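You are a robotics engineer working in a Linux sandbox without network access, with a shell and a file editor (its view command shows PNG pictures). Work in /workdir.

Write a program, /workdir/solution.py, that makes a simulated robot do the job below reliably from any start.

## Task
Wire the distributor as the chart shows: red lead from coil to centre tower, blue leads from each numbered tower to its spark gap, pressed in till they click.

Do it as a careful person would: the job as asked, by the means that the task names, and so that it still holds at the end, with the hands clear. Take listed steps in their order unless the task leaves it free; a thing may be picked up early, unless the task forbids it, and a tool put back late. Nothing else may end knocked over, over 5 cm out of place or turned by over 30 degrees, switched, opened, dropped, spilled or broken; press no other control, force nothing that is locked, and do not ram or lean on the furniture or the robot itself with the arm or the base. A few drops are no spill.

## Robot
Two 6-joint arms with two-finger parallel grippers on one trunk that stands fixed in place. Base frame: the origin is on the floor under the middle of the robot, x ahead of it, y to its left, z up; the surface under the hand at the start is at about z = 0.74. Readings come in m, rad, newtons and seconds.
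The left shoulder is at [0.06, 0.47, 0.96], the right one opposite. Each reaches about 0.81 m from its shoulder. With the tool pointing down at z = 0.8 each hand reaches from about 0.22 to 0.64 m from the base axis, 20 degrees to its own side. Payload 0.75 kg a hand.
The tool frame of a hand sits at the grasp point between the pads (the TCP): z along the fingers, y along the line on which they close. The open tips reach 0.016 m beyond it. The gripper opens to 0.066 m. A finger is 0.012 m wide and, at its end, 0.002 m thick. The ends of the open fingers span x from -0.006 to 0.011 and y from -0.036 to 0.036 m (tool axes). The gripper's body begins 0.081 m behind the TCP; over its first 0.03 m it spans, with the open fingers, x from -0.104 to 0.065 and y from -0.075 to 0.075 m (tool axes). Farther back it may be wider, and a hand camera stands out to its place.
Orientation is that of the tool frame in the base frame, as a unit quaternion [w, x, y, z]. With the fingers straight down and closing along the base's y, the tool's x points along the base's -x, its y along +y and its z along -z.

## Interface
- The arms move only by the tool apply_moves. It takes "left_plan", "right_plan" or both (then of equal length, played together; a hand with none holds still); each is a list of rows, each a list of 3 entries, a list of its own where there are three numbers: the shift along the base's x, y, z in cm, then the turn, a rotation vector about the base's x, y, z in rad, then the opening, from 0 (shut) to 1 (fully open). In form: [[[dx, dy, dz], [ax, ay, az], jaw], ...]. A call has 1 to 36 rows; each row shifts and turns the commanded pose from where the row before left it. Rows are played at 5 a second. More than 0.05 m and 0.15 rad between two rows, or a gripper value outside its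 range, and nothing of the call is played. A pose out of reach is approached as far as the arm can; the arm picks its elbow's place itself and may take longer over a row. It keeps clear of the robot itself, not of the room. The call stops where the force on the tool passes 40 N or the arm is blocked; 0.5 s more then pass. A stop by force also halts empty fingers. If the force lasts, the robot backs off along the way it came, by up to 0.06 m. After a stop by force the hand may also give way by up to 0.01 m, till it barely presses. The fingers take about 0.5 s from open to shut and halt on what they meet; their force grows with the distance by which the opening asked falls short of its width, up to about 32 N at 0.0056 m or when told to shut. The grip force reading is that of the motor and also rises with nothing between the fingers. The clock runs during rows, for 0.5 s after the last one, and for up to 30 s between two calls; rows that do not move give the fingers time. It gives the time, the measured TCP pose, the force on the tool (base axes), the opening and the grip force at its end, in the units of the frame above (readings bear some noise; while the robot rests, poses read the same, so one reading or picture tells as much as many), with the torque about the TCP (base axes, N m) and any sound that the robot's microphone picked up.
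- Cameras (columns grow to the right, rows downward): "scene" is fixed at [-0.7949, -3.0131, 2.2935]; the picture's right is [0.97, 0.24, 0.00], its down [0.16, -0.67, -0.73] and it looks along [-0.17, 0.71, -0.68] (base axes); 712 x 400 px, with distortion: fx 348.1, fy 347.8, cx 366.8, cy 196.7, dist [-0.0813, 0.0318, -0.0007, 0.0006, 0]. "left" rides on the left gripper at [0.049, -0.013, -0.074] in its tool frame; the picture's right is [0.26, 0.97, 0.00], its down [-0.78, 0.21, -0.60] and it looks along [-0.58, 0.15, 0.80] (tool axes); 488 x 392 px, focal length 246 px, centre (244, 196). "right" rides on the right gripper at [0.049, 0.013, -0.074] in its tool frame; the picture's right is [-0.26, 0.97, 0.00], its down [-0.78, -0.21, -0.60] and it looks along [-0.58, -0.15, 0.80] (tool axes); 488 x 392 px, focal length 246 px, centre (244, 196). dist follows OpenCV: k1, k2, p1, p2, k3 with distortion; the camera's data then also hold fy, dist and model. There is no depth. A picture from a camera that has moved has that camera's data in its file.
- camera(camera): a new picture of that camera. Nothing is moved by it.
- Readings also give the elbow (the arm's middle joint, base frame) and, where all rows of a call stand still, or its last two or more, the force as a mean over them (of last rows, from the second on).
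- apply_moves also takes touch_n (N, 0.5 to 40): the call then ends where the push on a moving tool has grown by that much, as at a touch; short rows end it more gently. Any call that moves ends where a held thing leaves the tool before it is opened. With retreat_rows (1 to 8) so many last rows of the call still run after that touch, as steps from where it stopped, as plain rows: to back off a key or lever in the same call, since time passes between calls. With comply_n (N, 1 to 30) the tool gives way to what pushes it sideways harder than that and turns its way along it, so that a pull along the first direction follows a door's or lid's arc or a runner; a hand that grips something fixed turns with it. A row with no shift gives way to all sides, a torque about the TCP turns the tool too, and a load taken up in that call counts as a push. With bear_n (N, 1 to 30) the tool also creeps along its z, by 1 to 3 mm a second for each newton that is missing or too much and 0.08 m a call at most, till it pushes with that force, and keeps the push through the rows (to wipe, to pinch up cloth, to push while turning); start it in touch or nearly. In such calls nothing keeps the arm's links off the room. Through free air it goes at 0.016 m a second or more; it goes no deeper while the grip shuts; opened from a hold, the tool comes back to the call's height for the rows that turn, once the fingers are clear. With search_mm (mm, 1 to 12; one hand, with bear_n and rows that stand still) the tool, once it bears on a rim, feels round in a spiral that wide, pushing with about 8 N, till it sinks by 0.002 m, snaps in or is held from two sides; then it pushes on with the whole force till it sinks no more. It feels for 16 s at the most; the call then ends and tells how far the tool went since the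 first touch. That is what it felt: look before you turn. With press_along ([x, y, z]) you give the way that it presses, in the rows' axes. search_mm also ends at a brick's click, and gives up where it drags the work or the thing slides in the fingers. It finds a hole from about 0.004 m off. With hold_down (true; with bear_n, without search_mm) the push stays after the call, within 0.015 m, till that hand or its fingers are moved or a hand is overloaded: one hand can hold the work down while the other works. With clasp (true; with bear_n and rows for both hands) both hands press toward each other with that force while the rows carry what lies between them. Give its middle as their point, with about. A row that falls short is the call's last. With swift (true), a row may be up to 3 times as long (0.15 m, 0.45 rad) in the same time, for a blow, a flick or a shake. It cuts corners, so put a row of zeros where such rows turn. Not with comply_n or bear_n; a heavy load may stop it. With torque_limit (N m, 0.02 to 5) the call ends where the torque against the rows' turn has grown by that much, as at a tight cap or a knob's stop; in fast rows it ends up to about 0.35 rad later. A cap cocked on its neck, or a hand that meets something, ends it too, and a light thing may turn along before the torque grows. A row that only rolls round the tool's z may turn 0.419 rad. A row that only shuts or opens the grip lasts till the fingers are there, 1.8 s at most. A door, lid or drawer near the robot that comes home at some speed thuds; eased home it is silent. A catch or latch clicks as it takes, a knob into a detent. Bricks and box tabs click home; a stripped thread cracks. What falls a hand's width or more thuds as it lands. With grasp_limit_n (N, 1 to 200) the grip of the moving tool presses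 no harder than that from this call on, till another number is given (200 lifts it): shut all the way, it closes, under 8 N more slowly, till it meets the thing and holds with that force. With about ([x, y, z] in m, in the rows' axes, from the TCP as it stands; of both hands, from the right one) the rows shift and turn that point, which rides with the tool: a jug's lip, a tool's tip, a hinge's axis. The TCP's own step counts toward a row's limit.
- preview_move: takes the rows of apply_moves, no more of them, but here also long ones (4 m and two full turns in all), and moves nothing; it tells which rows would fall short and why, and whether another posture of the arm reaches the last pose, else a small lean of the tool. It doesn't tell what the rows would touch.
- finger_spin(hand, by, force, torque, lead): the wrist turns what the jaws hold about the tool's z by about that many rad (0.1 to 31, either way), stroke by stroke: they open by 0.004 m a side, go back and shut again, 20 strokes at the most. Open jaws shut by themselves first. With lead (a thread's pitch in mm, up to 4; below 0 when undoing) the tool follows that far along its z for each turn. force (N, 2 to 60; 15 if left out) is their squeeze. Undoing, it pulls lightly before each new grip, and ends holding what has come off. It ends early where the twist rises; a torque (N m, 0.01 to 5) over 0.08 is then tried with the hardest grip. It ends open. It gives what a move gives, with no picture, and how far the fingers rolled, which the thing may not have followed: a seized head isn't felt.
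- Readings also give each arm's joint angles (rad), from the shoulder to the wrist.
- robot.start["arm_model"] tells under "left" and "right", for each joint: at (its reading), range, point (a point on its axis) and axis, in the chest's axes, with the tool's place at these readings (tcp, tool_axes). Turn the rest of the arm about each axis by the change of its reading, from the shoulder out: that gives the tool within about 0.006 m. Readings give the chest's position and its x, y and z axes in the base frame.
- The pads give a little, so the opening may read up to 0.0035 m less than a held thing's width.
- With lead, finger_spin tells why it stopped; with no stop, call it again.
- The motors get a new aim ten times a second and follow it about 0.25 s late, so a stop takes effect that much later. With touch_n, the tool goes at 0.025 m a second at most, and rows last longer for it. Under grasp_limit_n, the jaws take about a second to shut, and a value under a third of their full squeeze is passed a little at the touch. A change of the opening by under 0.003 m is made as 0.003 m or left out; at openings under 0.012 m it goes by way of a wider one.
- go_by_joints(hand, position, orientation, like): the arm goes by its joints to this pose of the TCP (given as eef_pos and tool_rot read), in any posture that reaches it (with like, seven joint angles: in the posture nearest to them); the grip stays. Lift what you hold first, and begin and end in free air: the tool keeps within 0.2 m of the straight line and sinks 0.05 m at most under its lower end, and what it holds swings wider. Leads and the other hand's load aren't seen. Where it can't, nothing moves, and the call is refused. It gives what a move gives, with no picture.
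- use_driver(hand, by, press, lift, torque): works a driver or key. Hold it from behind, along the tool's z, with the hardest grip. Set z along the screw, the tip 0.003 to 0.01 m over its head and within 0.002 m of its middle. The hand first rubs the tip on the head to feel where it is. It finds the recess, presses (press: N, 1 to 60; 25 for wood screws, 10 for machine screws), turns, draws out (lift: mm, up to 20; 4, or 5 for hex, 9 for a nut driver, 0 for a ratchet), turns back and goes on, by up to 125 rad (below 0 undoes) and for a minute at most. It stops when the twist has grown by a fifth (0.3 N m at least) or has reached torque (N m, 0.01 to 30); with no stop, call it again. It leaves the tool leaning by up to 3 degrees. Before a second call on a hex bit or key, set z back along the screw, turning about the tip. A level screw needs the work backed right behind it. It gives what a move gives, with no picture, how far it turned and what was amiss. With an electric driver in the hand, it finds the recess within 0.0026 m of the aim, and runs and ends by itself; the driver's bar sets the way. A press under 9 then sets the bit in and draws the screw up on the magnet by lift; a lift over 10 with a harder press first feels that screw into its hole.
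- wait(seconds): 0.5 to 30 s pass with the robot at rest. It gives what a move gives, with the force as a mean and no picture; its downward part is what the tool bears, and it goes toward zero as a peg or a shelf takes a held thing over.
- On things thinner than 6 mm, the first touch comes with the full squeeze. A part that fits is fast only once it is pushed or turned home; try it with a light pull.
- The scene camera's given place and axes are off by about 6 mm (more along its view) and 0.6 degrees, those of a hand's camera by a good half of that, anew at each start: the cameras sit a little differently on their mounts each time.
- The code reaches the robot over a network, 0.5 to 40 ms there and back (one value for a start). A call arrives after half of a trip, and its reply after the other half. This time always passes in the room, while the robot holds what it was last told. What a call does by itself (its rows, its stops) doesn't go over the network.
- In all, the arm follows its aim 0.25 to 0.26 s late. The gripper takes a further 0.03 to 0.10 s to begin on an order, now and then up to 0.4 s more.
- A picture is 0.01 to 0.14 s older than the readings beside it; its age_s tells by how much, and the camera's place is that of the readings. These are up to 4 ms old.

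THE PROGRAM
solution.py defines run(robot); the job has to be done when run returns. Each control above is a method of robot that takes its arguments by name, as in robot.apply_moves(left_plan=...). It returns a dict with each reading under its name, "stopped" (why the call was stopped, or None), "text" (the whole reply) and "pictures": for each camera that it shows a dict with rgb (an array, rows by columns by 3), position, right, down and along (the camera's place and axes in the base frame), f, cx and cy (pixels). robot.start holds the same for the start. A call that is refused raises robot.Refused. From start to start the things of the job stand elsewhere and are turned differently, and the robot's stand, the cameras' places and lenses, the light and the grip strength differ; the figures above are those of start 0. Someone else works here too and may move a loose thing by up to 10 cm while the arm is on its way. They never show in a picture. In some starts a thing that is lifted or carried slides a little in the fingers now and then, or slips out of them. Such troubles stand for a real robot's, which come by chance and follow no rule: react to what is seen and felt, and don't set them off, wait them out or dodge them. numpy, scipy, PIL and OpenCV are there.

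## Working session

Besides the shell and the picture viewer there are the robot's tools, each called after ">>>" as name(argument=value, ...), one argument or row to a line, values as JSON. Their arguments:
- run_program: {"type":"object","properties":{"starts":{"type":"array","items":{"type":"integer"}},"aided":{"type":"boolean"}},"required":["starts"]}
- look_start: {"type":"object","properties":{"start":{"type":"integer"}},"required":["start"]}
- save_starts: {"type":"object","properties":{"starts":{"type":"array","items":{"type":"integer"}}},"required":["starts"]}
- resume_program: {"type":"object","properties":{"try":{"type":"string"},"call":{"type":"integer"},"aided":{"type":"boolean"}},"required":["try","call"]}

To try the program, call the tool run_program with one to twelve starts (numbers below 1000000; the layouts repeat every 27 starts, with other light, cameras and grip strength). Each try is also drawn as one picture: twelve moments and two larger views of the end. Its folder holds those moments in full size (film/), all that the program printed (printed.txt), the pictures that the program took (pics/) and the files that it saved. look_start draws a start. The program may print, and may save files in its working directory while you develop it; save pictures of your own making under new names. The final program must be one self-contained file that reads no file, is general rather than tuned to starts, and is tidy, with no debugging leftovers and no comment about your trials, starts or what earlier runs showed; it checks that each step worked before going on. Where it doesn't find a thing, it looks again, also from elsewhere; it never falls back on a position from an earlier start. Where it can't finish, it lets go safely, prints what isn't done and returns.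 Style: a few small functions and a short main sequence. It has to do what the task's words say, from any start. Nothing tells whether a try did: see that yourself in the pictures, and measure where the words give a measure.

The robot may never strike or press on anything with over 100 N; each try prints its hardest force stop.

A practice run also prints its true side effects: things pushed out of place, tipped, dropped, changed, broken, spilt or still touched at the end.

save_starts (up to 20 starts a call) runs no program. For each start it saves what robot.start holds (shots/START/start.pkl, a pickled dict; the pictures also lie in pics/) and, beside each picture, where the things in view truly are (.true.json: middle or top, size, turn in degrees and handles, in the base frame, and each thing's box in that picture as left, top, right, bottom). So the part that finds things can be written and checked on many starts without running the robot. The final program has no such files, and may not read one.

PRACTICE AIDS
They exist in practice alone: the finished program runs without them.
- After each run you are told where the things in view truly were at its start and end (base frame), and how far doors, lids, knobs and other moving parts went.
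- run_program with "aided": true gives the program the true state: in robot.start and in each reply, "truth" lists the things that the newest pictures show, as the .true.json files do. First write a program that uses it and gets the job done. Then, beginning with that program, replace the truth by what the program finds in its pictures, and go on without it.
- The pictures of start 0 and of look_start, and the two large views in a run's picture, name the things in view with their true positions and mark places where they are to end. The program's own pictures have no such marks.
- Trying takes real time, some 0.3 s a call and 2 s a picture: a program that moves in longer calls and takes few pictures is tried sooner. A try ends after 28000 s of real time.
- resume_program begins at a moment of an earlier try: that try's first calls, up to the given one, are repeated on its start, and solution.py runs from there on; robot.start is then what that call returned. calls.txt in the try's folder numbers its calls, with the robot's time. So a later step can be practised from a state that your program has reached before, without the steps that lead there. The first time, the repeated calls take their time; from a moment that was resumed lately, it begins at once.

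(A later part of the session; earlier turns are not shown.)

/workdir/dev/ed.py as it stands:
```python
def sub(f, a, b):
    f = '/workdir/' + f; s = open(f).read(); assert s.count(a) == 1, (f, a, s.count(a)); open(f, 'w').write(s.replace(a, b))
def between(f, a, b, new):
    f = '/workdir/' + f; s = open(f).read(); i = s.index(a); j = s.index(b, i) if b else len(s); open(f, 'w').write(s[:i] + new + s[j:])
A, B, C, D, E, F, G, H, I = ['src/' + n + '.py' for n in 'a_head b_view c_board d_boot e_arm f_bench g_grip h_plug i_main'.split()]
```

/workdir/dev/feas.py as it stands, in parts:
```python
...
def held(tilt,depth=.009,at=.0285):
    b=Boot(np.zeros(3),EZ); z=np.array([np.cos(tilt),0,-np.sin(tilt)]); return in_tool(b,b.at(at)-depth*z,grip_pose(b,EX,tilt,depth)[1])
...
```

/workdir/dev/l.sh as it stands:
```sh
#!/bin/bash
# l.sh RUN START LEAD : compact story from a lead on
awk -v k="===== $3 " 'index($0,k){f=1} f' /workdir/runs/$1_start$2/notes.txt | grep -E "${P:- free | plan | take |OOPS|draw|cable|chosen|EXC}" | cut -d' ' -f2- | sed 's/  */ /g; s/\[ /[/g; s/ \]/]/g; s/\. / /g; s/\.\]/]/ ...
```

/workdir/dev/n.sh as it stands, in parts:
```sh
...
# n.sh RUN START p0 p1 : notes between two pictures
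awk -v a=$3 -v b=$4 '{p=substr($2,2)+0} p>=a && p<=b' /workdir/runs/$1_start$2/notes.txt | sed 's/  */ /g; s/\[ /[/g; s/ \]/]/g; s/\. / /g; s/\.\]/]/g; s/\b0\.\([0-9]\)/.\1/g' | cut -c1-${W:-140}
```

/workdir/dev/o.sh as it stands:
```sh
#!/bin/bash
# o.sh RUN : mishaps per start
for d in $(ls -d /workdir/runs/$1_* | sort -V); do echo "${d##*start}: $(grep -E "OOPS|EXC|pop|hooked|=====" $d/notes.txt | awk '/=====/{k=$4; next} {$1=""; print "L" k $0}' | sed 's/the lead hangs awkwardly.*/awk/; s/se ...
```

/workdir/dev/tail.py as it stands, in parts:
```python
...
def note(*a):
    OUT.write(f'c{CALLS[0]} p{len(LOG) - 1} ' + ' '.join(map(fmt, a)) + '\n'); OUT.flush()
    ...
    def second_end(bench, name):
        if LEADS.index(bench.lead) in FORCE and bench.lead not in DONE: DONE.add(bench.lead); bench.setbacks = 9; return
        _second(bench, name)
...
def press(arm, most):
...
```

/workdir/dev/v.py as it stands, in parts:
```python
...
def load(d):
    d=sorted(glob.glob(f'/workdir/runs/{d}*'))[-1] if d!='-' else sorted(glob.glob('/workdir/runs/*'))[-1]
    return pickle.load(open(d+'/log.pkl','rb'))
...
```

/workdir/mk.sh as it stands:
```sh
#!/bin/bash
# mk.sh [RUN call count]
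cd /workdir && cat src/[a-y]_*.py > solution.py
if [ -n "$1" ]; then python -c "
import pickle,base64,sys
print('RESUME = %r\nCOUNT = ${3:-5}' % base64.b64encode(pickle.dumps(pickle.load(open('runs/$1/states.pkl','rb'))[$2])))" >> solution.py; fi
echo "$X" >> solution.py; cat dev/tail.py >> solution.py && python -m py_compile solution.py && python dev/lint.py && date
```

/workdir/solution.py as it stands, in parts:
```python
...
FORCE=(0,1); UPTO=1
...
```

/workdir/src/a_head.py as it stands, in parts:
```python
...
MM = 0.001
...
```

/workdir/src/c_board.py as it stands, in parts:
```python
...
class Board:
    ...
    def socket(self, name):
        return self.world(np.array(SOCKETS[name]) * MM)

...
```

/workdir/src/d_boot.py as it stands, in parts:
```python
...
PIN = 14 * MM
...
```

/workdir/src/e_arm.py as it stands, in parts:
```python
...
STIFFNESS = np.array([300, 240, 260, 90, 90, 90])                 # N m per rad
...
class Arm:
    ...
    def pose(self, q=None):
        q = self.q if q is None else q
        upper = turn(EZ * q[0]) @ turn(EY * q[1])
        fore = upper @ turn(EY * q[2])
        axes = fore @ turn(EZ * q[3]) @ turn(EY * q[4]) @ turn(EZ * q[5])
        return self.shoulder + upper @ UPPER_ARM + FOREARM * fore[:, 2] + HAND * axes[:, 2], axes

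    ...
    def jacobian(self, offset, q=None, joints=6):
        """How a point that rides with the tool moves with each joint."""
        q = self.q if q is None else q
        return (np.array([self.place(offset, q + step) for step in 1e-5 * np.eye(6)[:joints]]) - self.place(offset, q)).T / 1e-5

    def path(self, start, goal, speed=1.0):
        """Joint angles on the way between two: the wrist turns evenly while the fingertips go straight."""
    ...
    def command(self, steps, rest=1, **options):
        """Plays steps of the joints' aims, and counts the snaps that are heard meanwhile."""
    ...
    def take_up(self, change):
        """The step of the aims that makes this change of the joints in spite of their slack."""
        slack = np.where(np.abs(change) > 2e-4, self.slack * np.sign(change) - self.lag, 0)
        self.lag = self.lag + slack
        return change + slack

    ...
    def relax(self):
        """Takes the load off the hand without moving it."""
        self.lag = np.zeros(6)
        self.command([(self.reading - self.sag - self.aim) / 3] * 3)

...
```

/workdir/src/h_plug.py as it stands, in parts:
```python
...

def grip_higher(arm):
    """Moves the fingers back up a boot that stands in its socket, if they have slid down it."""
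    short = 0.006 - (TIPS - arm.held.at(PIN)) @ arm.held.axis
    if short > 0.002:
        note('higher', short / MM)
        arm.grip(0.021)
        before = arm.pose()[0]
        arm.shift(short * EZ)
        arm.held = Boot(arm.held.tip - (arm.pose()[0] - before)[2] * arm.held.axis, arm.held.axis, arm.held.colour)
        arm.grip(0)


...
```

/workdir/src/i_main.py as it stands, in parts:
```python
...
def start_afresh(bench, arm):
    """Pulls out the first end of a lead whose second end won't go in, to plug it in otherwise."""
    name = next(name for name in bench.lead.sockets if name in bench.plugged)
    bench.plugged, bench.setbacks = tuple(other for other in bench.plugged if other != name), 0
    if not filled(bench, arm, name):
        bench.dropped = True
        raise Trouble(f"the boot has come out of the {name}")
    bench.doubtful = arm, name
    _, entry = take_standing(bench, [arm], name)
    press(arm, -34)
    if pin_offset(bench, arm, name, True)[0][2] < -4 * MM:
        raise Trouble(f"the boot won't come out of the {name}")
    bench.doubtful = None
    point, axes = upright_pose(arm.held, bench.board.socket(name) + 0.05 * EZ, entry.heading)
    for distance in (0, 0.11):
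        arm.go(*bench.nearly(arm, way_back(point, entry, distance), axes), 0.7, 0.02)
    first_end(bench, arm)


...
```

```bash
cd /workdir; for s in 112 116 106 113; do echo == $s; grep -h -E "PULL|!!|OOPS" runs/065_start$s/notes.txt | sed 's/; the commanded pose is now the measured one/; CP/; s/stopped in row/row/; s/the force on the tool passed its limit//' | cut -c1-230 | head -14; done
```

```text
== 112
c139 p52 PULL jerk35 [  0.1   4.3 -28.2] [-0. -1.  4.] [-0.   -0.12 -0.05 -0.07 -0.01  0.02] 15.40
c141 p52 !! False (heard: pop)
c141 p52 PULL line6 [ 2.2 -1.  -2.5] [-2. -0. 55.] [-0.   -0.03 -0.03 -0.    0.01 -0.01] 15.40
c342 p123 !! False (row 4 (left hand):  at 40 N ; CP)
c342 p123 PULL line6 [ 2.5 -4.7 -5.1] [-0.  1.  1.] [0. 0. 0. 0. 0. 0.] 16.30
c344 p123 !! False (row 9 (left hand):  at 40 N ; CP)
c344 p123 PULL bear [ 2.3 -4.9 -6.1] [-1.  0.  1.] [0. 0. 0. 0. 0. 0.] 16.30
c346 p123 !! False (heard: pop)
c346 p123 PULL jerk35 [  6.  -14.7 -11.7] [ 10. -15.  30.] [-0.   -0.12  0.01  0.01 -0.01 -0.02] 16.10
== 116
c111 p38 !! False (row 4 (left hand):  at 40 N ; CP)
c111 p38 PULL line6 [ 3.6 -1.  -4.3] [-1.  1.  4.] [0. 0. 0. 0. 0. 0.] 15.60
c113 p38 !! False (heard: pop)
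c113 p38 PULL bear [ 0.6  0.1 -2.9] [-1. -1. 84.] [-0.   -0.02 -0.   -0.01 -0.    0.  ] 15.10
c325 p112 !! False (row 8 (left hand):  at 40 N ; CP)
c325 p112 PULL bear [ 2.9 -1.2 -3.3] [-1.  1.  2.] [0. 0. 0. 0. 0. 0.] 15.50
c327 p112 PULL jerk35 [ -4.    1.3 -26.9] [ 0. -1.  5.] [ 0.01 -0.09 -0.04  0.03  0.02 -0.01] 15.10
c329 p112 !! False (row 5 (left hand):  at 40 N ; CP)
c329 p112 PULL line6 [ 0.4  1.  -1.4] [-2. -0.  8.] [0. 0. 0. 0. 0. 0.] 15.10
c331 p112 !! False (heard: pop)
c331 p112 PULL jerk50 [ 1.2 -0.3 -2.8] [ 23. -18.  76.] [ 0.   -0.03 -0.   -0.01 -0.   -0.  ] 15.00
== 106
c79 p20 OOPS the lead hangs awkwardly from this boot first_end
c123 p30 OOPS the lead hangs awkwardly from this boot first_end
c219 p63 !! False (heard: pop)
c219 p63 PULL bear [ 0.2 -0.8 -3.1] [-1.  1. 29.] [-0.   -0.02 -0.   -0.01 -0.   -0.  ] 16.20
c444 p144 PULL jerk35 [ -4.7   2.8 -24.9] [ 0. -0.  2.] [ 0.   -0.13 -0.04  0.05  0.01 -0.01] 16.20
c446 p144 !! False (row 4 (left hand):  at 40 N ; CP)
c446 p144 PULL line6 [ 2.8 -2.2 -2.9] [-1.  0.  3.] [0. 0. 0. 0. 0. 0.] 16.60
c448 p144 !! False (row 8 (left hand):  at 40 N ; CP)
c448 p144 PULL bear [ 2.9 -3.3 -4.5] [-2.  0.  4.] [0. 0. 0. 0. 0. 0.] 16.60
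c450 p144 !! False (heard: pop row 6 (left hand): the arm was blocked; CP)
c450 p144 PULL jerk50 [ 0.5 -3.3  0.5] [ 10. -10.  27.] [0. 0. 0. 0. 0. 0.] 16.00
c708 p292 OOPS the pin did not find the tower 1 second_end/second_end/plug/push_home/enter
== 113
c110 p38 !! False (heard: pop)
c110 p38 PULL bear [ 1.3 -0.3 -2.8] [ 1. -1. 58.] [-0.   -0.01 -0.01 -0.   -0.   -0.  ] 15.10
c316 p110 PULL jerk35 [ -3.7   8.  -26.9] [ 1. -0.  3.] [-0.01 -0.1  -0.05 -0.04  0.02  0.01] 15.10
c318 p110 !! False (row 5 (left hand):  at 40 N ; CP)
c318 p110 PULL line6 [ 3.1 -3.1 -4.9] [-0.  1.  4.] [0. 0. 0. 0. 0. 0.] 15.10
c320 p110 !! False (row 8 (left hand):  at 40 N ; CP)
c320 p110 PULL bear [ 3.  -3.2 -5.8] [0. 1. 5.] [0. 0. 0. 0. 0. 0.] 15.10
c322 p110 !! False (heard: pop row 6 (left hand): the arm was blocked; CP)
c322 p110 PULL jerk50 [-0.1  0.6  0.5] [ 7. -9. 23.] [0. 0. 0. 0. 0. 0.] 15.10
```

```bash
cd /workdir && N=26 dev/l.sh 065 106 0; grep -E "seen|free" runs/065_start106/notes.txt | head -40 | cut -c1-170;  cd dev; python - <<'EOF'
import pickle
for r in ('065_start106',):
    log=pickle.load(open(f'/workdir/runs/{r}/log.pkl','rb'))
    print(r, len(log), ' '.join(f"{i}{l['arm'][0]}:{l['tag'].split('/')[1][:5]}" for i,l in enumerate(log) if 8<i<110 and (i==0 or log[i-1]['tag']!=l['tag'])))
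EOF
```

```text
p11 chosen red [.326 .022 .747] 22;p20 free [2 51 -116] [-.05 -.47 .88];p20 plan coil -80 $10.66 [99 125 42] [-.47 -.03 .88];p20 !! awk;p23 chosen red [.278 .258 .748] 38;p30 free [3 40 -104] [-.03 -.82 .57];p30 plan coil -70 $24.43 [87 128 54] [-.78 -.25 .57];p30 !! awk;p33 chosen red [.256 .203 .746] 38;p42 free [4 53 -116] [-.04 -.47 .88];p42 plan coil -80 $8.20 [102 124 42] [-.47 -.04 .88];p59 take l [48 118 160] [0 0 1] $.05 h -103 .00 38 28 ();p68 free [-40 53 -122] [.14 -.46 .88];p68 plan coil -100 $5.24 [107 148 36] [-.48 -.05 .88];p96 take l [100 139 39] [-.47 -.16 .87] $2.52 h -85 -.13 30 28;p119 ch [.396 .28 .747] 38;p125 free [-2 72 -93] [-.06 .27 .96];p125 plan gap 1 -35 $8.55 [-24 88 43] [.11 .26 .96];p140 take l [-64 28 94] [0 0 1] $.02 h -19 .00 38 28 ();p148 free [31 51 -77] [.1 .22 .97];p148 plan gap 1 -20 $7.05 [-17 65 43] [.17 .17 .97];p164 take l [-32 82 39] [.04 .18 .98] $5.04 h -19 .02 30 28;p292 !! pin did not find the tower 1 2nd/second_end/plug/push_home/enter;p297 draw left -3.87 -59;p297 cable 5.00;p299 take l [-32 92 38] [.28 .02 .96] $8.41 h -19 -.26 30 28;
c58 p16 seen ((1.06 0.51) (0.71 0.81) (0.63 0.57) (0.66 0.43)) pairs ()
c60 p17 seen ((1.12 0.89) (-9 0.41)) pairs (0.82 -12.55 -14.67)
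c63 p18 seen ((-9 0.54)) pairs (0.82 -12.55 -14.67)
c65 p19 seen ((1.33 0.78) (0.62 0.61) (0.83 0.52) (0.80 0.53)) pairs ()
c68 p20 seen ((1.78 0.85) (-9 0.41) (0.70 0.43) (0.67 0.56)) pairs (2.79 -4.49 -5.04)
c69 p20 free [   2.   51. -116.] [-0.05 -0.47  0.88]
c108 p28 seen ((1.01 0.47) (0.61 0.53)) pairs ()
c110 p29 seen ((1.48 0.84) (-9 0.53)) pairs (-17.45 -18.97 -20.17)
c113 p30 seen ((-9 0.54) (0.93 0.51)) pairs (-12.51 -12.95 -14.34)
c114 p30 free [   3.   40. -104.] [-0.03 -0.82  0.57]
c154 p38 seen ((0.82 0.49) (0.89 0.86) (0.71 0.35)) pairs ()
c156 p39 seen ((1.01 0.89) (0.62 0.57)) pairs (1.62 -15.30 -16.17)
c159 p40 seen () pairs (1.62 -15.30 -16.17)
c161 p41 seen ((1.62 0.79) (0.74 0.44) (0.72 0.65) (0.76 0.48) (0.82 0.40) (0.61 0.62)) pairs ()
c163 p42 seen ((1.34 0.70) (-9 0.38)) pairs (2.79 -4.22 -4.68)
c164 p42 free [   4.   53. -116.] [-0.04 -0.47  0.88]
c228 p66 seen ((0.66 0.41) (0.61 0.47) (0.65 0.45)) pairs ()
c230 p67 seen ((1.32 0.89) (0.95 0.60) (0.70 0.39)) pairs (-2.77 -3.63 -4.31)
c233 p68 seen () pairs (-2.77 -3.63 -4.31)
c234 p68 free [ -40.   53. -122.] [ 0.14 -0.46  0.88]
c294 p95 seen ((1.89 0.98)) pairs ()
c296 p96 seen ((1.85 0.92) (0.79 0.51)) pairs (3.63 1.41)
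c388 p124 seen ((1.93 0.97) (0.61 0.45)) pairs ()
c390 p125 seen ((2.19 0.95)) pairs (3.45 -11.68)
c391 p125 free [ -2.  72. -93.] [-0.06  0.27  0.96]
c460 p147 seen ((2.20 0.97)) pairs ()
c462 p148 seen ((2.11 0.95)) pairs (3.77)
c463 p148 free [ 31.  51. -77.] [0.1  0.22 0.97]
c506 p163 seen ((1.48 0.85)) pairs ()
c509 p164 seen ((1.11 0.77)) pairs (2.54)
c738 p296 seen ((1.97 0.89) (0.84 0.54)) pairs ()
c740 p297 seen ((1.98 0.70)) pairs (3.64 -1.60)
c754 p298 seen ((1.83 0.82)) pairs ()
c757 p299 seen ((2.12 0.94) (0.74 0.59)) pairs (3.67 -5.03)
065_start106 372 9l:fetch 12l:fetch 14l:pick_ 15l:first 16r:locat 21l:fetch 24l:fetch 26l:pick_ 27l:first 28r:locat 31l:fetch 34l:fetch 36l:pick_ 37l:first 38r:locat 43l:bring 44r:watch 45l:pin_o 57l:fille 60l:take_ 63l:take_ 64l:pin_o 65l:first 66r:locat 69l:bring 70r:watch 71l:pin_o 95l:views 97l:take_ 100l:take_ 101l:bring 102r:watch 103l:pin_o
```

```bash
cd /workdir && cp dev/tail_plain.py dev/tail.py && cp src_old16/h_plug.py src/h_plug.py && cd dev && python - <<'EOF'
import sys; sys.path.insert(0,'.')
from ed import *
sub(H, "def grip_higher(arm):", '''def pull(arm):
    """Tugs the held boot upward, ever harder, till it has come out of its socket."""
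    start = arm.pose()[0][2]
    for force in (35, 50, 50, 58):
        step = arm.jacobian(arm.held.tip)[2] * force / STIFFNESS
        with suppress(Trouble):
            arm.command([arm.take_up(step / 2), step / 2], rest=2)
        note('PULL', force, arm.force, (arm.pose()[0][2] - start) / MM)
        arm.relax()
        if arm.pose()[0][2] > start + PIN:
            return


def grip_higher(arm):''')
sub(I, "press(arm, -34)", "pull(arm)")
sub('dev/tail.py', "LEADS.index(bench.lead) in FORCE and", "LEADS.index(bench.lead) == FORCE[int(abs(bench.board.origin[1]) * 1e6) % len(FORCE)] and")
EOF
cd ..; X="FORCE=(2,2,3,3,4); UPTO=9" ./mk.sh
```

```text
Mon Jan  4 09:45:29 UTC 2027
```

>>> run_program(
  starts=[135,163,137,138,141,142,143,198,199,146],
  aided=true,
)

```text
start 135: the program ran to its end; ended at 1627 s after 945 calls; force stops 0; side effects: none; picture: runs/066_start135/film.png
truly, at the start (base frame, m): red ignition lead middle [0.365, 0.243, 0.747]; lead boot middle [0.275, 0.212, 0.748], turned -73.0 degrees; lead boot middle [0.272, 0.19, 0.75], turned -67.0 degrees; blue ignition lead middle [0.452, 0.363, 0.744]; lead boot middle [0.333, 0.396, 0.748], turned -95.0 degrees; lead boot middle [0.329, 0.352, 0.748], turned -95.0 degrees; blue ignition lead middle [0.375, -0.177, 0.744]; lead boot middle [0.276, -0.101, 0.748], turned -115.0 degrees; lead boot middle [0.258, -0.141, 0.748], turned -114.0 degrees; blue ignition lead middle [0.429, -0.263, 0.746]; lead boot middle [0.316, -0.229, 0.75], turned 67.0 degrees; lead boot middle [0.308, -0.263, 0.748], turned 94.0 degrees; blue ignition lead middle [0.403, -0.387, 0.744]; lead boot middle [0.28, -0.39, 0.748], turned -79.0 degrees; lead boot middle [0.285, -0.433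, 0.748], turned -78.0 degrees; wiring chart middle [0.699, 0.027, 0.873], turned -79.0 degrees
truly, at the end (base frame, m): red ignition lead middle [0.493, 0.109, 0.996]; lead boot middle [0.48, 0.155, 0.898], turned -160.0 degrees; lead boot middle [0.48, 0.05, 0.901], turned -170.0 degrees; blue ignition lead middle [0.419, 0.051, 0.976]; lead boot middle [0.503, 0.074, 0.895], turned -143.0 degrees; lead boot middle [0.368, 0.065, 0.831], turned -126.0 degrees; blue ignition lead middle [0.39, 0.024, 0.975]; lead boot middle [0.456, 0.074, 0.895], turned -174.0 degrees; lead boot middle [0.368, 0.012, 0.831], turned -55.0 degrees; blue ignition lead middle [0.39, -0.044, 0.961]; lead boot middle [0.368, -0.094, 0.831], turned -156.0 degrees; lead boot middle [0.456, 0.026, 0.895], turned 150.0 degrees; blue ignition lead middle [0.418, -0.01, 0.975]; lead boot middle [0.368, -0.041, 0.831], turned -23.0 degrees; lead boot middle [0.504, 0.026, 0.895], turned -45.0 degrees
All five leads are in.

start 163: the program ran to its end; ended at 1901 s after 1081 calls; force stops 0; side effects: none; picture: runs/066_start163/film.png
truly, at the start (base frame, m): red ignition lead middle [0.476, 0.228, 0.744]; lead boot middle [0.377, 0.269, 0.748], turned -101.0 degrees; lead boot middle [0.369, 0.226, 0.748], turned -101.0 degrees; blue ignition lead middle [0.357, 0.259, 0.75]; lead boot middle [0.247, 0.222, 0.748], turned -76.0 degrees; lead boot middle [0.258, 0.179, 0.748], turned -75.0 degrees; blue ignition lead middle [0.356, -0.158, 0.778]; lead boot middle [0.263, -0.213, 0.749], turned -55.0 degrees; lead boot middle [0.285, -0.25, 0.75], turned -59.0 degrees; blue ignition lead middle [0.461, -0.28, 0.744]; lead boot middle [0.343, -0.319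, 0.748], turned -61.0 degrees; lead boot middle [0.364, -0.358, 0.748], turned -61.0 degrees; blue ignition lead middle [0.506, -0.437, 0.744]; lead boot middle [0.382, -0.422, 0.748], turned -87.0 degrees; lead boot middle [0.385, -0.466, 0.748], turned -87.0 degrees
truly, at the end (base frame, m): red ignition lead middle [0.484, 0.051, 1.002]; lead boot middle [0.48, 0.105, 0.898], turned -150.0 degrees; lead boot middle [0.48, 0.0, 0.901], turned -138.0 degrees; blue ignition lead middle [0.403, 0.013, 0.968]; lead boot middle [0.503, 0.024, 0.895], turned -116.0 degrees; lead boot middle [0.368, 0.014, 0.831], turned -121.0 degrees; blue ignition lead middle [0.394, -0.083, 0.957]; lead boot middle [0.456, -0.025, 0.895], turned -63.0 degrees; lead boot middle [0.368, -0.143, 0.831], turned -59.0 degrees; blue ignition lead middle [0.419, -0.04, 0.944]; lead boot middle [0.368, -0.038, 0.831], turned -71.0 degrees; lead boot middle [0.456, 0.025, 0.895], turned -114.0 degrees; blue ignition lead middle [0.413, -0.053, 0.961]; lead boot middle [0.503, -0.024, 0.895], turned -9.0 degrees; lead boot middle [0.368, -0.091, 0.831], turned 25.0 degrees; wiring chart middle [0.706, 0.064, 0.873], turned -90.0 degrees
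All five leads are in.

start 137: the program ran to its end; ended at 1369 s after 864 calls; force stops 0; side effects: none; picture: runs/066_start137/film.png
truly, at the start (base frame, m): red ignition lead middle [0.464, 0.357, 0.744]; lead boot middle [0.357, 0.362, 0.748], turned -80.0 degrees; lead boot middle [0.365, 0.318, 0.748], turned -80.0 degrees; blue ignition lead middle [0.341, 0.532, 0.744]; blue ignition lead middle [0.437, -0.144, 0.746]; lead boot middle [0.311, -0.147, 0.748], turned -77.0 degrees; lead boot middle [0.331, -0.213, 0.755], turned -67.0 degrees; blue ignition lead middle [0.319, -0.19, 0.744]; blue ignition lead middle [0.444, -0.36, 0.744]; lead boot middle [0.32, -0.372, 0.748], turned -74.0 degrees; lead boot middle [0.332, -0.414, 0.748], turned -74.0 degrees; wiring chart middle [0.629, -0.031, 0.873], turned -92.0 degrees
truly, at the end (base frame, m): red ignition lead middle [0.433, 0.151, 1.002]; lead boot middle [0.43, 0.205, 0.898], turned -139.0 degrees; lead boot middle [0.43, 0.1, 0.901], turned -139.0 degrees; blue ignition lead middle [0.359, 0.093, 0.964]; lead boot middle [0.454, 0.124, 0.895], turned -79.0 degrees; lead boot middle [0.318, 0.115, 0.831], turned -116.0 degrees; blue ignition lead middle [0.367, 0.043, 0.975]; lead boot middle [0.318, 0.009, 0.831], turned -21.0 degrees; lead boot middle [0.454, 0.076, 0.895], turned -18.0 degrees; blue ignition lead middle [0.345, 0.01, 0.972]; lead boot middle [0.318, -0.044, 0.831], turned -59.0 degrees; lead boot middle [0.406, 0.076, 0.895], turned -27.0 degrees; blue ignition lead middle [0.369, 0.059, 0.959]; lead boot middle [0.319, 0.062, 0.831], turned -47.0 degrees; lead boot middle [0.405, 0.124, 0.895], turned -109.0 degrees
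All five leads are in.

start 138: the program ran to its end; ended at 1679 s after 980 calls; force stops 0; side effects: none; picture: runs/066_start138/film.png
truly, at the start (base frame, m): red ignition lead middle [0.473, 0.133, 0.745]; lead boot middle [0.393, 0.193, 0.748], turned -128.0 degrees; lead boot middle [0.366, 0.158, 0.748], turned -128.0 degrees; blue ignition lead middle [0.486, 0.291, 0.744]; lead boot middle [0.365, 0.316, 0.748], turned -92.0 degrees; lead boot middle [0.364, 0.272, 0.748], turned -92.0 degrees; blue ignition lead middle [0.319, -0.068, 0.763]; lead boot middle [0.255, -0.144, 0.749], turned -60.0 degrees; lead boot middle [0.279, -0.181, 0.749], turned -56.0 degrees; blue ignition lead middle [0.385, -0.336, 0.744]; lead boot middle [0.261, -0.329, 0.748], turned -83.0 degrees; lead boot middle [0.266, -0.372, 0.748], turned -83.0 degrees; blue ignition lead middle [0.428, -0.574, 0.744]; lead boot middle [0.319, -0.515, 0.748], turned -108.0 degrees; lead boot middle [0.305, -0.557, 0.748], turned -108.0 degrees; wiring chart middle [0.675, 0.045, 0.873], turned -86.0 degrees
truly, at the end (base frame, m): red ignition lead middle [0.505, -0.008, 0.989]; lead boot middle [0.48, -0.05, 0.901], turned -119.0 degrees; lead boot middle [0.48, 0.054, 0.898], turned 179.0 degrees; blue ignition lead middle [0.428, -0.057, 0.972]; lead boot middle [0.503, -0.026, 0.895], turned -127.0 degrees; lead boot middle [0.369, -0.035, 0.831], turned -125.0 degrees; blue ignition lead middle [0.389, -0.141, 0.961]; lead boot middle [0.456, -0.074, 0.895], turned 14.0 degrees; lead boot middle [0.369, -0.193, 0.832], turned -32.0 degrees; blue ignition lead middle [0.418, -0.108, 0.976]; lead boot middle [0.368, -0.141, 0.831], turned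 -25.0 degrees; lead boot middle [0.504, -0.074, 0.895], turned -20.0 degrees; blue ignition lead middle [0.402, -0.083, 0.966]; lead boot middle [0.369, -0.088, 0.831], turned -56.0 degrees; lead boot middle [0.455, -0.026, 0.895], turned -94.0 degrees
All five leads are in.

start 141: the program ran to its end; ended at 1798 s after 1074 calls; force stops 3, the hardest at 51 N; side effects: none; picture: runs/066_start141/film.png
truly, at the start (base frame, m): red ignition lead middle [0.336, 0.341, 0.744]; blue ignition lead middle [0.465, 0.527, 0.744]; lead boot middle [0.348, 0.486, 0.748], turned -61.0 degrees; lead boot middle [0.369, 0.447, 0.748], turned -61.0 degrees; blue ignition lead middle [0.371, -0.19, 0.749]; lead boot middle [0.267, -0.124, 0.749], turned -112.0 degrees; lead boot middle [0.251, -0.157, 0.749], turned -113.0 degrees; blue ignition lead middle [0.377, -0.218, 0.748]; lead boot middle [0.251, -0.201, 0.75], turned -90.0 degrees; lead boot middle [0.26, -0.267, 0.749], turned -77.0 degrees; blue ignition lead middle [0.449, -0.415, 0.744]; lead boot middle [0.331, -0.376, 0.748], turned -98.0 degrees; lead boot middle [0.325, -0.42, 0.748], turned -98.0 degrees; wiring chart middle [0.675, -0.009, 0.873], turned -89.0 degrees
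truly, at the end (base frame, m): red ignition lead middle [0.436, 0.15, 1.002]; lead boot middle [0.43, 0.205, 0.898], turned -145.0 degrees; lead boot middle [0.43, 0.1, 0.901], turned -139.0 degrees; blue ignition lead middle [0.371, 0.086, 0.968]; lead boot middle [0.454, 0.124, 0.895], turned -80.0 degrees; lead boot middle [0.318, 0.115, 0.831], turned -119.0 degrees; blue ignition lead middle [0.368, 0.046, 0.974]; lead boot middle [0.318, 0.009, 0.831], turned -45.0 degrees; lead boot middle [0.454, 0.076, 0.895], turned -39.0 degrees; blue ignition lead middle [0.334, 0.008, 0.954]; lead boot middle [0.318, -0.043, 0.831], turned 159.0 degrees; lead boot middle [0.406, 0.075, 0.895], turned 122.0 degrees; blue ignition lead middle [0.352, 0.065, 0.963]; lead boot middle [0.318, 0.062, 0.831], turned -50.0 degrees; lead boot middle [0.405, 0.124, 0.895], turned -107.0 degrees
All five leads are in.

start 142: the program ran to its end; ended at 1263 s after 813 calls; force stops 0; side effects: none; picture: runs/066_start142/film.png
truly, at the start (base frame, m): red ignition lead middle [0.325, 0.287, 0.747]; lead boot middle [0.26, 0.26, 0.748], turned -108.0 degrees; lead boot middle [0.285, 0.2, 0.748], turned -99.0 degrees; blue ignition lead middle [0.508, 0.418, 0.744]; lead boot middle [0.384, 0.431, 0.748], turned -86.0 degrees; lead boot middle [0.387, 0.388, 0.748], turned -86.0 degrees; blue ignition lead middle [0.409, -0.151, 0.744]; lead boot middle [0.29, -0.116, 0.748], turned -96.0 degrees; lead boot middle [0.285, -0.16, 0.748], turned -96.0 degrees; blue ignition lead middle [0.381, -0.254, 0.744]; lead boot middle [0.266, -0.207, 0.748], turned -102.0 degrees; lead boot middle [0.257, -0.25, 0.748], turned -102.0 degrees; blue ignition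 lead middle [0.401, -0.438, 0.744]; lead boot middle [0.305, -0.36, 0.748], turned -119.0 degrees; lead boot middle [0.284, -0.398, 0.748], turned -119.0 degrees
truly, at the end (base frame, m): red ignition lead middle [0.533, 0.144, 0.952]; lead boot middle [0.481, 0.099, 0.901], turned -96.0 degrees; lead boot middle [0.48, 0.204, 0.898], turned -178.0 degrees; blue ignition lead middle [0.433, 0.094, 0.973]; lead boot middle [0.504, 0.125, 0.895], turned -123.0 degrees; lead boot middle [0.368, 0.115, 0.831], turned -155.0 degrees; blue ignition lead middle [0.396, 0.006, 0.976]; lead boot middle [0.368, -0.044, 0.831], turned 26.0 degrees; lead boot middle [0.456, 0.076, 0.895], turned 19.0 degrees; blue ignition lead middle [0.401, 0.065, 0.965]; lead boot middle [0.368, 0.062, 0.831], turned -49.0 degrees; lead boot middle [0.456, 0.124, 0.895], turned -94.0 degrees; blue ignition lead middle [0.418, 0.04, 0.976]; lead boot middle [0.368, 0.009, 0.831], turned -9.0 degrees; lead boot middle [0.504, 0.076, 0.895], turned -14.0 degrees
All five leads are in.

start 143: the program ran to its end; ended at 1314 s after 811 calls; force stops 0; side effects: none; picture: runs/066_start143/film.png
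truly, at the start (base frame, m): red ignition lead middle [0.447, 0.319, 0.745]; lead boot middle [0.356, 0.347, 0.748], turned -116.0 degrees; lead boot middle [0.336, 0.312, 0.748], turned -114.0 degrees; blue ignition lead middle [0.418, 0.454, 0.744]; lead boot middle [0.312, 0.519, 0.748], turned -111.0 degrees; lead boot middle [0.296, 0.478, 0.748], turned -111.0 degrees; blue ignition lead middle [0.456, -0.055, 0.746]; lead boot middle [0.346, -0.01, 0.75], turned 61.0 degrees; lead boot middle [0.336, -0.035, 0.748], turned 86.0 degrees; blue ignition lead middle [0.495, -0.153, 0.744]; lead boot middle [0.371, -0.159, 0.748], turned -77.0 degrees; lead boot middle [0.381, -0.202, 0.748], turned -77.0 degrees; blue ignition lead middle [0.532, -0.224, 0.744]; lead boot middle [0.418, -0.272, 0.748], turned -57.0 degrees; lead boot middle [0.441, -0.309, 0.748], turned -57.0 degrees
truly, at the end (base frame, m): red ignition lead middle [0.555, 0.197, 0.99]; lead boot middle [0.53, 0.149, 0.901], turned -99.0 degrees; lead boot middle [0.53, 0.254, 0.898], turned -174.0 degrees; blue ignition lead middle [0.452, 0.148, 0.968]; lead boot middle [0.553, 0.174, 0.895], turned -113.0 degrees; lead boot middle [0.418, 0.165, 0.831], turned -150.0 degrees; blue ignition lead middle [0.449, 0.048, 0.976]; lead boot middle [0.506, 0.126, 0.895], turned -168.0 degrees; lead boot middle [0.418, 0.006, 0.831], turned -159.0 degrees; blue ignition lead middle [0.475, 0.114, 0.956]; lead boot middle [0.419, 0.112, 0.831], turned -51.0 degrees; lead boot middle [0.506, 0.175, 0.895], turned -109.0 degrees; blue ignition lead middle [0.468, 0.087, 0.975]; lead boot middle [0.418, 0.059, 0.832], turned -17.0 degrees; lead boot middle [0.554, 0.125, 0.895], turned -48.0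 degrees
All five leads are in.

start 198: the program ran to its end; ended at 2428 s after 1326 calls; force stops 2, the hardest at 45 N; side effects: none; picture: runs/066_start198/film.png
truly, at the start (base frame, m): red ignition lead middle [0.283, 0.31, 0.744]; lead boot middle [0.201, 0.277, 0.748], turned -82.0 degrees; blue ignition lead middle [0.457, 0.426, 0.744]; lead boot middle [0.373, 0.517, 0.748], turned -127.0 degrees; lead boot middle [0.346, 0.482, 0.748], turned -127.0 degrees; blue ignition lead middle [0.314, 0.007, 0.793]; blue ignition lead middle [0.363, -0.159, 0.744]; lead boot middle [0.24, -0.178, 0.748], turned -71.0 degrees; lead boot middle [0.254, -0.22, 0.748], turned -71.0 degrees; blue ignition lead middle [0.416, -0.377, 0.744]; lead boot middle [0.306, -0.319, 0.748], turned -108.0 degrees; lead boot middle [0.293, -0.361, 0.748], turned -108.0 degrees
truly, at the end (base frame, m): red ignition lead middle [0.462, 0.194, 0.985]; lead boot middle [0.43, 0.15, 0.901], turned -103.0 degrees; lead boot middle [0.43, 0.254, 0.898], turned 176.0 degrees; blue ignition lead middle [0.371, 0.133, 0.968]; lead boot middle [0.454, 0.174, 0.895], turned -121.0 degrees; lead boot middle [0.318, 0.164, 0.831], turned -154.0 degrees; blue ignition lead middle [0.316, 0.07, 0.929]; lead boot middle [0.319, 0.006, 0.831], turned -72.0 degrees; lead boot middle [0.406, 0.125, 0.895], turned -63.0 degrees; blue ignition lead middle [0.351, 0.114, 0.963]; lead boot middle [0.318, 0.112, 0.831], turned -47.0 degrees; lead boot middle [0.405, 0.174, 0.895], turned -104.0 degrees; blue ignition lead middle [0.367, 0.091, 0.976]; lead boot middle [0.318, 0.059, 0.831], turned -7.0 degrees; lead boot middle [0.454, 0.126, 0.895], turned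 -22.0 degrees
All five leads are in.

start 199: the program ran to its end; ended at 1580 s after 915 calls; force stops 0; side effects: none; picture: runs/066_start199/film.png
truly, at the start (base frame, m): red ignition lead middle [0.394, 0.331, 0.744]; lead boot middle [0.313, 0.385, 0.748], turned -128.0 degrees; lead boot middle [0.286, 0.35, 0.748], turned -127.0 degrees; blue ignition lead middle [0.515, 0.425, 0.745]; lead boot middle [0.397, 0.461, 0.748], turned -99.0 degrees; lead boot middle [0.392, 0.421, 0.749], turned -95.0 degrees; blue ignition lead middle [0.416, -0.067, 0.744]; lead boot middle [0.292, -0.049, 0.748], turned -84.0 degrees; lead boot middle [0.296, -0.093, 0.748], turned -84.0 degrees; blue ignition lead middle [0.514, -0.227, 0.744]; lead boot middle [0.392, -0.202, 0.748], turned -91.0 degrees; lead boot middle [0.391, -0.246, 0.748], turned -91.0 degrees; blue ignition lead middle [0.506, -0.315, 0.744]; lead boot middle [0.383, -0.296, 0.748], turned -89.0 degrees; lead boot middle [0.384, -0.34, 0.748], turned -89.0 degrees; wiring chart middle [0.674, 0.231, 0.874], turned -98.0 degrees
truly, at the end (base frame, m): red ignition lead middle [0.508, 0.193, 0.988]; lead boot middle [0.48, 0.15, 0.901], turned -105.0 degrees; lead boot middle [0.48, 0.254, 0.898], turned 176.0 degrees; blue ignition lead middle [0.412, 0.145, 0.971]; lead boot middle [0.503, 0.174, 0.895], turned -114.0 degrees; lead boot middle [0.368, 0.165, 0.831], turned -117.0 degrees; blue ignition lead middle [0.406, 0.05, 0.973]; lead boot middle [0.368, 0.006, 0.831], turned -35.0 degrees; lead boot middle [0.456, 0.126, 0.895], turned -36.0 degrees; blue ignition lead middle [0.406, 0.124, 0.977]; lead boot middle [0.455, 0.174, 0.895], turned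 -141.0 degrees; lead boot middle [0.368, 0.112, 0.831], turned -12.0 degrees; blue ignition lead middle [0.417, 0.09, 0.973]; lead boot middle [0.368, 0.059, 0.831], turned -55.0 degrees; lead boot middle [0.503, 0.125, 0.895], turned -64.0 degrees
All five leads are in.

start 146: the program ran to its end; ended at 1882 s after 1185 calls; force stops 0; side effects: none; picture: runs/066_start146/film.png
truly, at the start (base frame, m): red ignition lead middle [0.376, 0.285, 0.744]; lead boot middle [0.282, 0.267, 0.748], turned -80.0 degrees; lead boot middle [0.287, 0.225, 0.748], turned -79.0 degrees; blue ignition lead middle [0.388, 0.413, 0.744]; lead boot middle [0.265, 0.428, 0.748], turned -87.0 degrees; lead boot middle [0.267, 0.384, 0.748], turned -87.0 degrees; blue ignition lead middle [0.421, -0.104, 0.745]; lead boot middle [0.294, -0.105, 0.748], turned -67.0 degrees; lead boot middle [0.311, -0.146, 0.748], turned -67.0 degrees; blue ignition lead middle [0.387, -0.291, 0.744]; lead boot middle [0.282, -0.225, 0.748], turned -112.0 degrees; lead boot middle [0.265, -0.266, 0.748], turned -112.0 degrees; blue ignition lead middle [0.482, -0.42, 0.744]; lead boot middle [0.37, -0.368, 0.748], turned -105.0 degrees; lead boot middle [0.359, -0.41, 0.748], turned -105.0 degrees
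truly, at the end (base frame, m): red ignition lead middle [0.511, 0.15, 0.986]; lead boot middle [0.48, 0.1, 0.901], turned -118.0 degrees; lead boot middle [0.48, 0.204, 0.898], turned -179.0 degrees; blue ignition lead middle [0.42, 0.086, 0.969]; lead boot middle [0.504, 0.124, 0.895], turned -122.0 degrees; lead boot middle [0.368, 0.115, 0.831], turned -158.0 degrees; blue ignition lead middle [0.417, -0.02, 0.969]; lead boot middle [0.456, 0.076, 0.895], turned -115.0 degrees; lead boot middle [0.368, -0.044, 0.831], turned -65.0 degrees; blue ignition lead middle [0.414, 0.036, 0.975]; lead boot middle [0.368, 0.009, 0.831], turned 0.0 degrees; lead boot middle [0.504, 0.076, 0.895], turned -5.0 degrees; blue ignition lead middle [0.399, 0.067, 0.962]; lead boot middle [0.368, 0.062, 0.831], turned -52.0 degrees; lead boot middle [0.456, 0.124, 0.895], turned -104.0 degrees
All five leads are in.
```

```bash
cd /workdir; W=70 dev/o.sh 066; grep -h PULL runs/066_*/notes.txt | cut -d' ' -f3- | tr '\n' ';'; echo; grep -H "passed its limit" runs/066_*/notes.txt | grep -v OOPS | cut -c10-130
```

```text
135: L0 p18 awk;L3 p158 awk;L3 p190 !! False (heard: pop);L3 p190 right arm stop start_afresh/pull/relax/command;
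137: L3 p152 right arm stop fetch/lift_lead/go;L3 p187 !! False (heard: pop stopped in row 6 (right hand): the arm wa;
138: L0 p18 awk;L1 p66 awk;L2 p115 right arm stop fetch/lift_lead/go;L2 p152 !! False (heard: pop);L2 p156 awk;
141: L4 p237 !! False (heard: pop);L4 p262 something is in the right hand's way 2nd/second_end/take_loose;L4 p268 right arm stop 2nd/second_end/take_loose/go;L4 p276 something is in the right hand's way 2nd/second_end/take_loose;L4 p282 right arm stop 2nd/second_end/take_loose/go;L4 p292 !! False (heard: pop);L4 p296 awk;
142: L3 p183 !! False (heard: pop stopped in row 6 (right hand): the arm wa;
143: L1 p90 hk;L3 p181 !! False (heard: pop stopped in row 6 (right hand): the arm wa;
146: L2 p115 awk;L2 p260 pin did not find the tower 2 2nd/second_end/plug/push_home/ent;L2 p268 something is in the left hand's way 2nd/second_end/take_loose/;L3 p302 awk;L3 p338 !! False (heard: pop stopped in row 6 (right hand): the arm wa;
163: L1 p109 hk;L2 p119 awk;L2 p128 awk;L2 p160 boot in the fingers can't be made out start_afresh/take_standi;L3 p209 awk;L3 p219 awk;
198: L2 p122 boot won't come out of the gap 2 start_afresh;L3 p173 awk;L4 p271 there is no boot between the fingers 2nd/second_end/take_loose;L4 p288 something is in the right hand's way 2nd/second_end/take_loose;L4 p295 there is no room for the right hand 2nd/second_end/take_loose/;L4 p300 something is in the right hand's way 2nd/second_end/draw_out/g;L4 p310 there is no boot between the fingers 2nd/second_end/take_loose;L4 p318 !! False (heard: pop);L4 p349 right arm stop 2nd/second_end/take_loose/go;L4 p356 right arm stop 2nd/second_end/take_loose/go;L4 p363 there is no room for the right hand 2nd/second_end/take_loose/;
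199: L2 p123 awk;L4 p242 !! False (heard: pop stopped in row 6 (right hand): the arm wa;
PULL 35 [ -1.8  -7.6 -22.2] 2.32;PULL 50 [  8.7   8.5 -15.1] 27.01;PULL 35 [ -3.8 -11.  -21.7] 4.85;PULL 50 [ 0.2 -0.3  0.5] 33.03;PULL 35 [ -4.6  -9.6 -26.9] 3.94;PULL 50 [ 0.   1.  -2.2] 79.26;PULL 35 [ -5.5 -11.1 -23. ] 3.31;PULL 50 [-1.9 -3.1  4.3] 8.92;PULL 50 [ 0.2 -0.3 -2. ] 94.25;PULL 35 [ -4.   -7.3 -25.5] 3.12;PULL 50 [-0.7 -1.1 -2.7] 73.34;PULL 35 [ -5.3  -7.2 -24.3] 2.11;PULL 50 [-2.2 -3.5  0.9] 4.95;PULL 50 [ 1.6  1.1 -0.2] 36.96;PULL 35 [  0.   -2.2 -24.4] 1.85;PULL 50 [ 0.9  1.7 -0.4] 30.30;PULL 35 [ -9.2 -12.9 -27.3] 1.96;PULL 50 [ 0.2  0.4 -0.6] 13.11;PULL 50 [ 0.1  0.6 -2.9] 108.33;PULL 35 [ -4.2 -11.  -23.2] 0.65;PULL 50 [-1.5 -1.8  5.4] 2.89;PULL 50 [-2.1 -3.3  0.6] 4.57;PULL 58 [-1.5 -2.3  1.8] 6.05;PULL 35 [ -1.3  -6.4 -29.2] 1.94;PULL 50 [-2.7 -5.4  2.1] 9.67;PULL 50 [ 0.4  0.2 -2.7] 109.71;PULL 35 [ -2.2  -8.7 -25.8] 4.21;PULL 50 [1.  1.  0.7] 36.68;
start141/notes.txt:c681 p237 !! False (stopped in row 5 (right hand): the force on the tool passed its limit at 40 N ; th
start141/notes.txt:c778 p268 !! False (stopped in row 12 (right hand): the force on the tool passed its limit at 51 N ; t
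start141/notes.txt:c849 p282 !! False (stopped in row 7 (right hand): the force on the tool passed its limit at 50 N ; th
start198/notes.txt:c1170 p349 !! False (stopped in row 6 (right hand): the force on the tool passed its limit at 45 N ; t
start198/notes.txt:c1200 p356 !! False (stopped in row 5 (right hand): the force on the tool passed its limit at 42 N ; t
```

```bash
cd /workdir && N=40 dev/l.sh 066 141 4; N=50 dev/l.sh 066 198 4; grep -h -A1 OOPS runs/066_start141/notes.txt runs/066_start198/notes.txt | grep " at " | cut -c1-170
```

```text
p208 ch [.385 -.26 .746] 38;p214 free [-4 -32 -9] [.03 .52 .86];p214 plan gap 4 110 $10.58 [-32 -124 83] [-.49 -.15 .86];p233 take r [-64 -131 94] [0 0 1] $.08 h 89 .00 38 28 ();p241 free [-12 64 -84] [-.01 .22 .98];p241 plan gap 4 95 $15.95 [-127 -149 28] [-.22 -.03 .98];p259 take r [-124 -145 29] [-.23 -0 .97] $10.10 h 107 -.07 38 22;p262 !! something is in the right hand's way 2nd/second_end/take_loose/go;p265 take r [-125 -142 28] [-.21 .03 .98] $16.06 h 107 -.09 38 22;p268 !! right arm stop 2nd/second_end/take_loose/go;p271 draw right -4.79 57;p271 cable 4.80;p273 take r [-117 -157 29] [-.26 .03 .97] $16.76 h 107 -.10 38 22;p276 !! something is in the right hand's way 2nd/second_end/take_loose/go;p279 take r [-117 -155 28] [-.27 .05 .96] $20.50 h 125 -.20 30 28;p282 !! right arm stop 2nd/second_end/take_loose/go;p285 draw right -4.50 57;p285 cable 5.10;p288 take r [-64 -131 94] [0 0 1] $.15 h 83 .00 38 28 ();p296 free [11 -26 -81] [-.18 .2 .96];p296 plan gap 4 80 $28.12 [-36 -125 43] [-.23 -.14 .96];p296 !! awk;p299 ch [.25 -.181 .745] 38;p305 free [3 -42 -24] [-.09 .56 .82];p305 plan gap 4 75 $8.94 [-23 -139 68] [-.57 .06 .82];p321 take r [-35 -140 62] [-.53 .06 .85] $8.41 h 137 -.45 30 28;
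p228 ch [.278 -.122 .749] 38;p239 free [-48 97 -216] [.01 .46 .89];p239 plan gap 4 116 $17.31 [-120 -239 25] [-.47 -.06 .88];p267 take r [-150 -119 16] [.62 -.36 .7] $11.09 h -37 -.72 38 28;p271 !!re is no boot between the fingers 2nd/second_end/take_loose/shut_on/measure_held;p285 take r [-188 -140 9] [.89 .32 .33] $14.61 h 100 -.43 22 28 ();p288 !! something is in the right hand's way 2nd/second_end/take_loose/go;p292 take r [-188 -153 26] [.87 .14 .47] $8.11 h 90 -.30 30 28;p295 !!re is no room for the right hand 2nd/second_end/take_loose/need_room;p300 draw right -3.04 41;p300 cable 4.70;p300 !! something is in the right hand's way 2nd/second_end/draw_out/go;p304 draw right -3.77 5;p304 cable 4.80;p306 take r [-136 -160 17] [.5 .61 .62] $11.89 h 57 -.78 30 28;p310 !!re is no boot between the fingers 2nd/second_end/take_loose/shut_on/measure_held;p314 take r [-64 -131 94] [0 0 1] $.09 h 89 .00 38 28 ();p325 free [16 71 -147] [.01 -.51 .86];p325 plan gap 4 96 $20.62 [-136 -121 25] [.51 .06 .86];p346 take r [-149 -135 32] [.66 .15 .74] $5.20 h 70 -.45 30 28 ();p349 !! right arm stop 2nd/second_end/take_loose/go;p353 take r [-131 -143 24] [.64 .05 .77] $6.80 h 67 -.36 30 28;p356 !! right arm stop 2nd/second_end/take_loose/go;p360 take r [-132 -144 23] [.65 .09 .75] $8.46 h 51 -.54 38 28;p363 !!re is no room for the right hand 2nd/second_end/take_loose/need_room;p366 take r [-131 -143 23] [.66 .09 .75] $10.51 h 69 -.39 22 28;
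c751 p262   at [-127. -148.   37.] [-0.037  0.719 -0.694] [ 0.9  0.5  2.2  2.   0.5 -2.9] [-10.3 -12.6   6.7] [-0.08 -0.21 -0.44]
c778 p268   at [-122. -160.   52.] [-0.121  0.732 -0.67 ] [ 0.8  0.5  2.2  1.7  0.6 -2.8] [-2.  -0.3  0.9] [-0.03 -0.07 -0.07]
c822 p276   at [-116. -164.   43.] [-0.042  0.692 -0.721] [ 0.9  0.5  2.2  1.8  0.5 -2.8] [-11.3 -24.2  20.5] [ 0.32 -0.43 -0.34]
c849 p282   at [-103. -176.   60.] [-0.264  0.723 -0.638] [ 0.7  0.6  2.   1.4  0.8 -2.7] [-1.8 -5.7  6.3] [ 0.1  -0.08  0.07]
c924 p296   at [ -87. -268.  136.] [-0.4   -0.021 -0.916] [0.7 0.4 1.7 0.3 1.4 0.6] [ 0.9  0.9 -2.3] [ 0.09 -0.08 -0.04]
c394 p122   at [-66. -26. 109.] [ 0.003  0.784 -0.621] [ 1.   0.8  1.4  1.2  0.4 -1.5] [ 0.9 -1.4 -2.6] [-0.07  0.12  0.07]
c603 p173   at [ -93. -321.  144.] [-0.338 -0.008 -0.941] [0.8 0.4 1.7 0.2 1.3 0.7] [ 0.7  0.4 -3.1] [ 0.08 -0.06 -0.07]
c876 p271   at [-150. -129.   22.] [ 0.064 -0.112 -0.992] [ 1.3  0.9  1.2 -0.1  1.2  1.9] [-1.6  0.9  1.8] [ 0.02  0.05 -0.01]
c928 p288   at [-156. -156.   23.] [-0.494  0.697 -0.521] [ 0.9  0.8  1.8  1.5  1.  -1. ] [ -4.3 -19.7  30.2] [-3.1 -1.5 -1.1]
c956 p295   at [-160. -169.   27.] [-0.606  0.623 -0.495] [ 0.8  0.8  1.7  1.3  1.1 -1. ] [-3.  -3.3  4.8] [-0.27 -0.28 -0.1 ]
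c991 p300   at [ -54. -138.  160.] [ 0.489  0.495 -0.718] [ 1.1  0.4  1.8 -0.8  0.3  1.1] [-11.5  11.5  -9.3] [0.29 0.28 0.07]
c1045 p310   at [-136. -158.   27.] [ 0.007  0.088 -0.996] [1.2 0.7 1.5 0.  0.8 0.2] [-1.4  4.1  5. ] [-0.01 -0.61  0.28]
c1170 p349   at [-124. -152.   31.] [-0.046  0.685 -0.727] [ 1.   0.6  2.   1.7  0.4 -1.3] [-2.6 -3.3  3.5] [-0.1  -0.12 -0.16]
c1200 p356   at [-123. -153.   32.] [-0.047  0.697 -0.716] [ 1.   0.6  2.   1.8  0.4 -1.4] [-2.4 -3.5  3.9] [-0.13 -0.13 -0.17]
c1229 p363   at [-127. -160.   54.] [ 0.014  0.439 -0.899] [1.1 0.5 1.8 0.5 0.4 0.1] [-1.8 -2.4  1.1] [-0.02  0.05  0.06]
```

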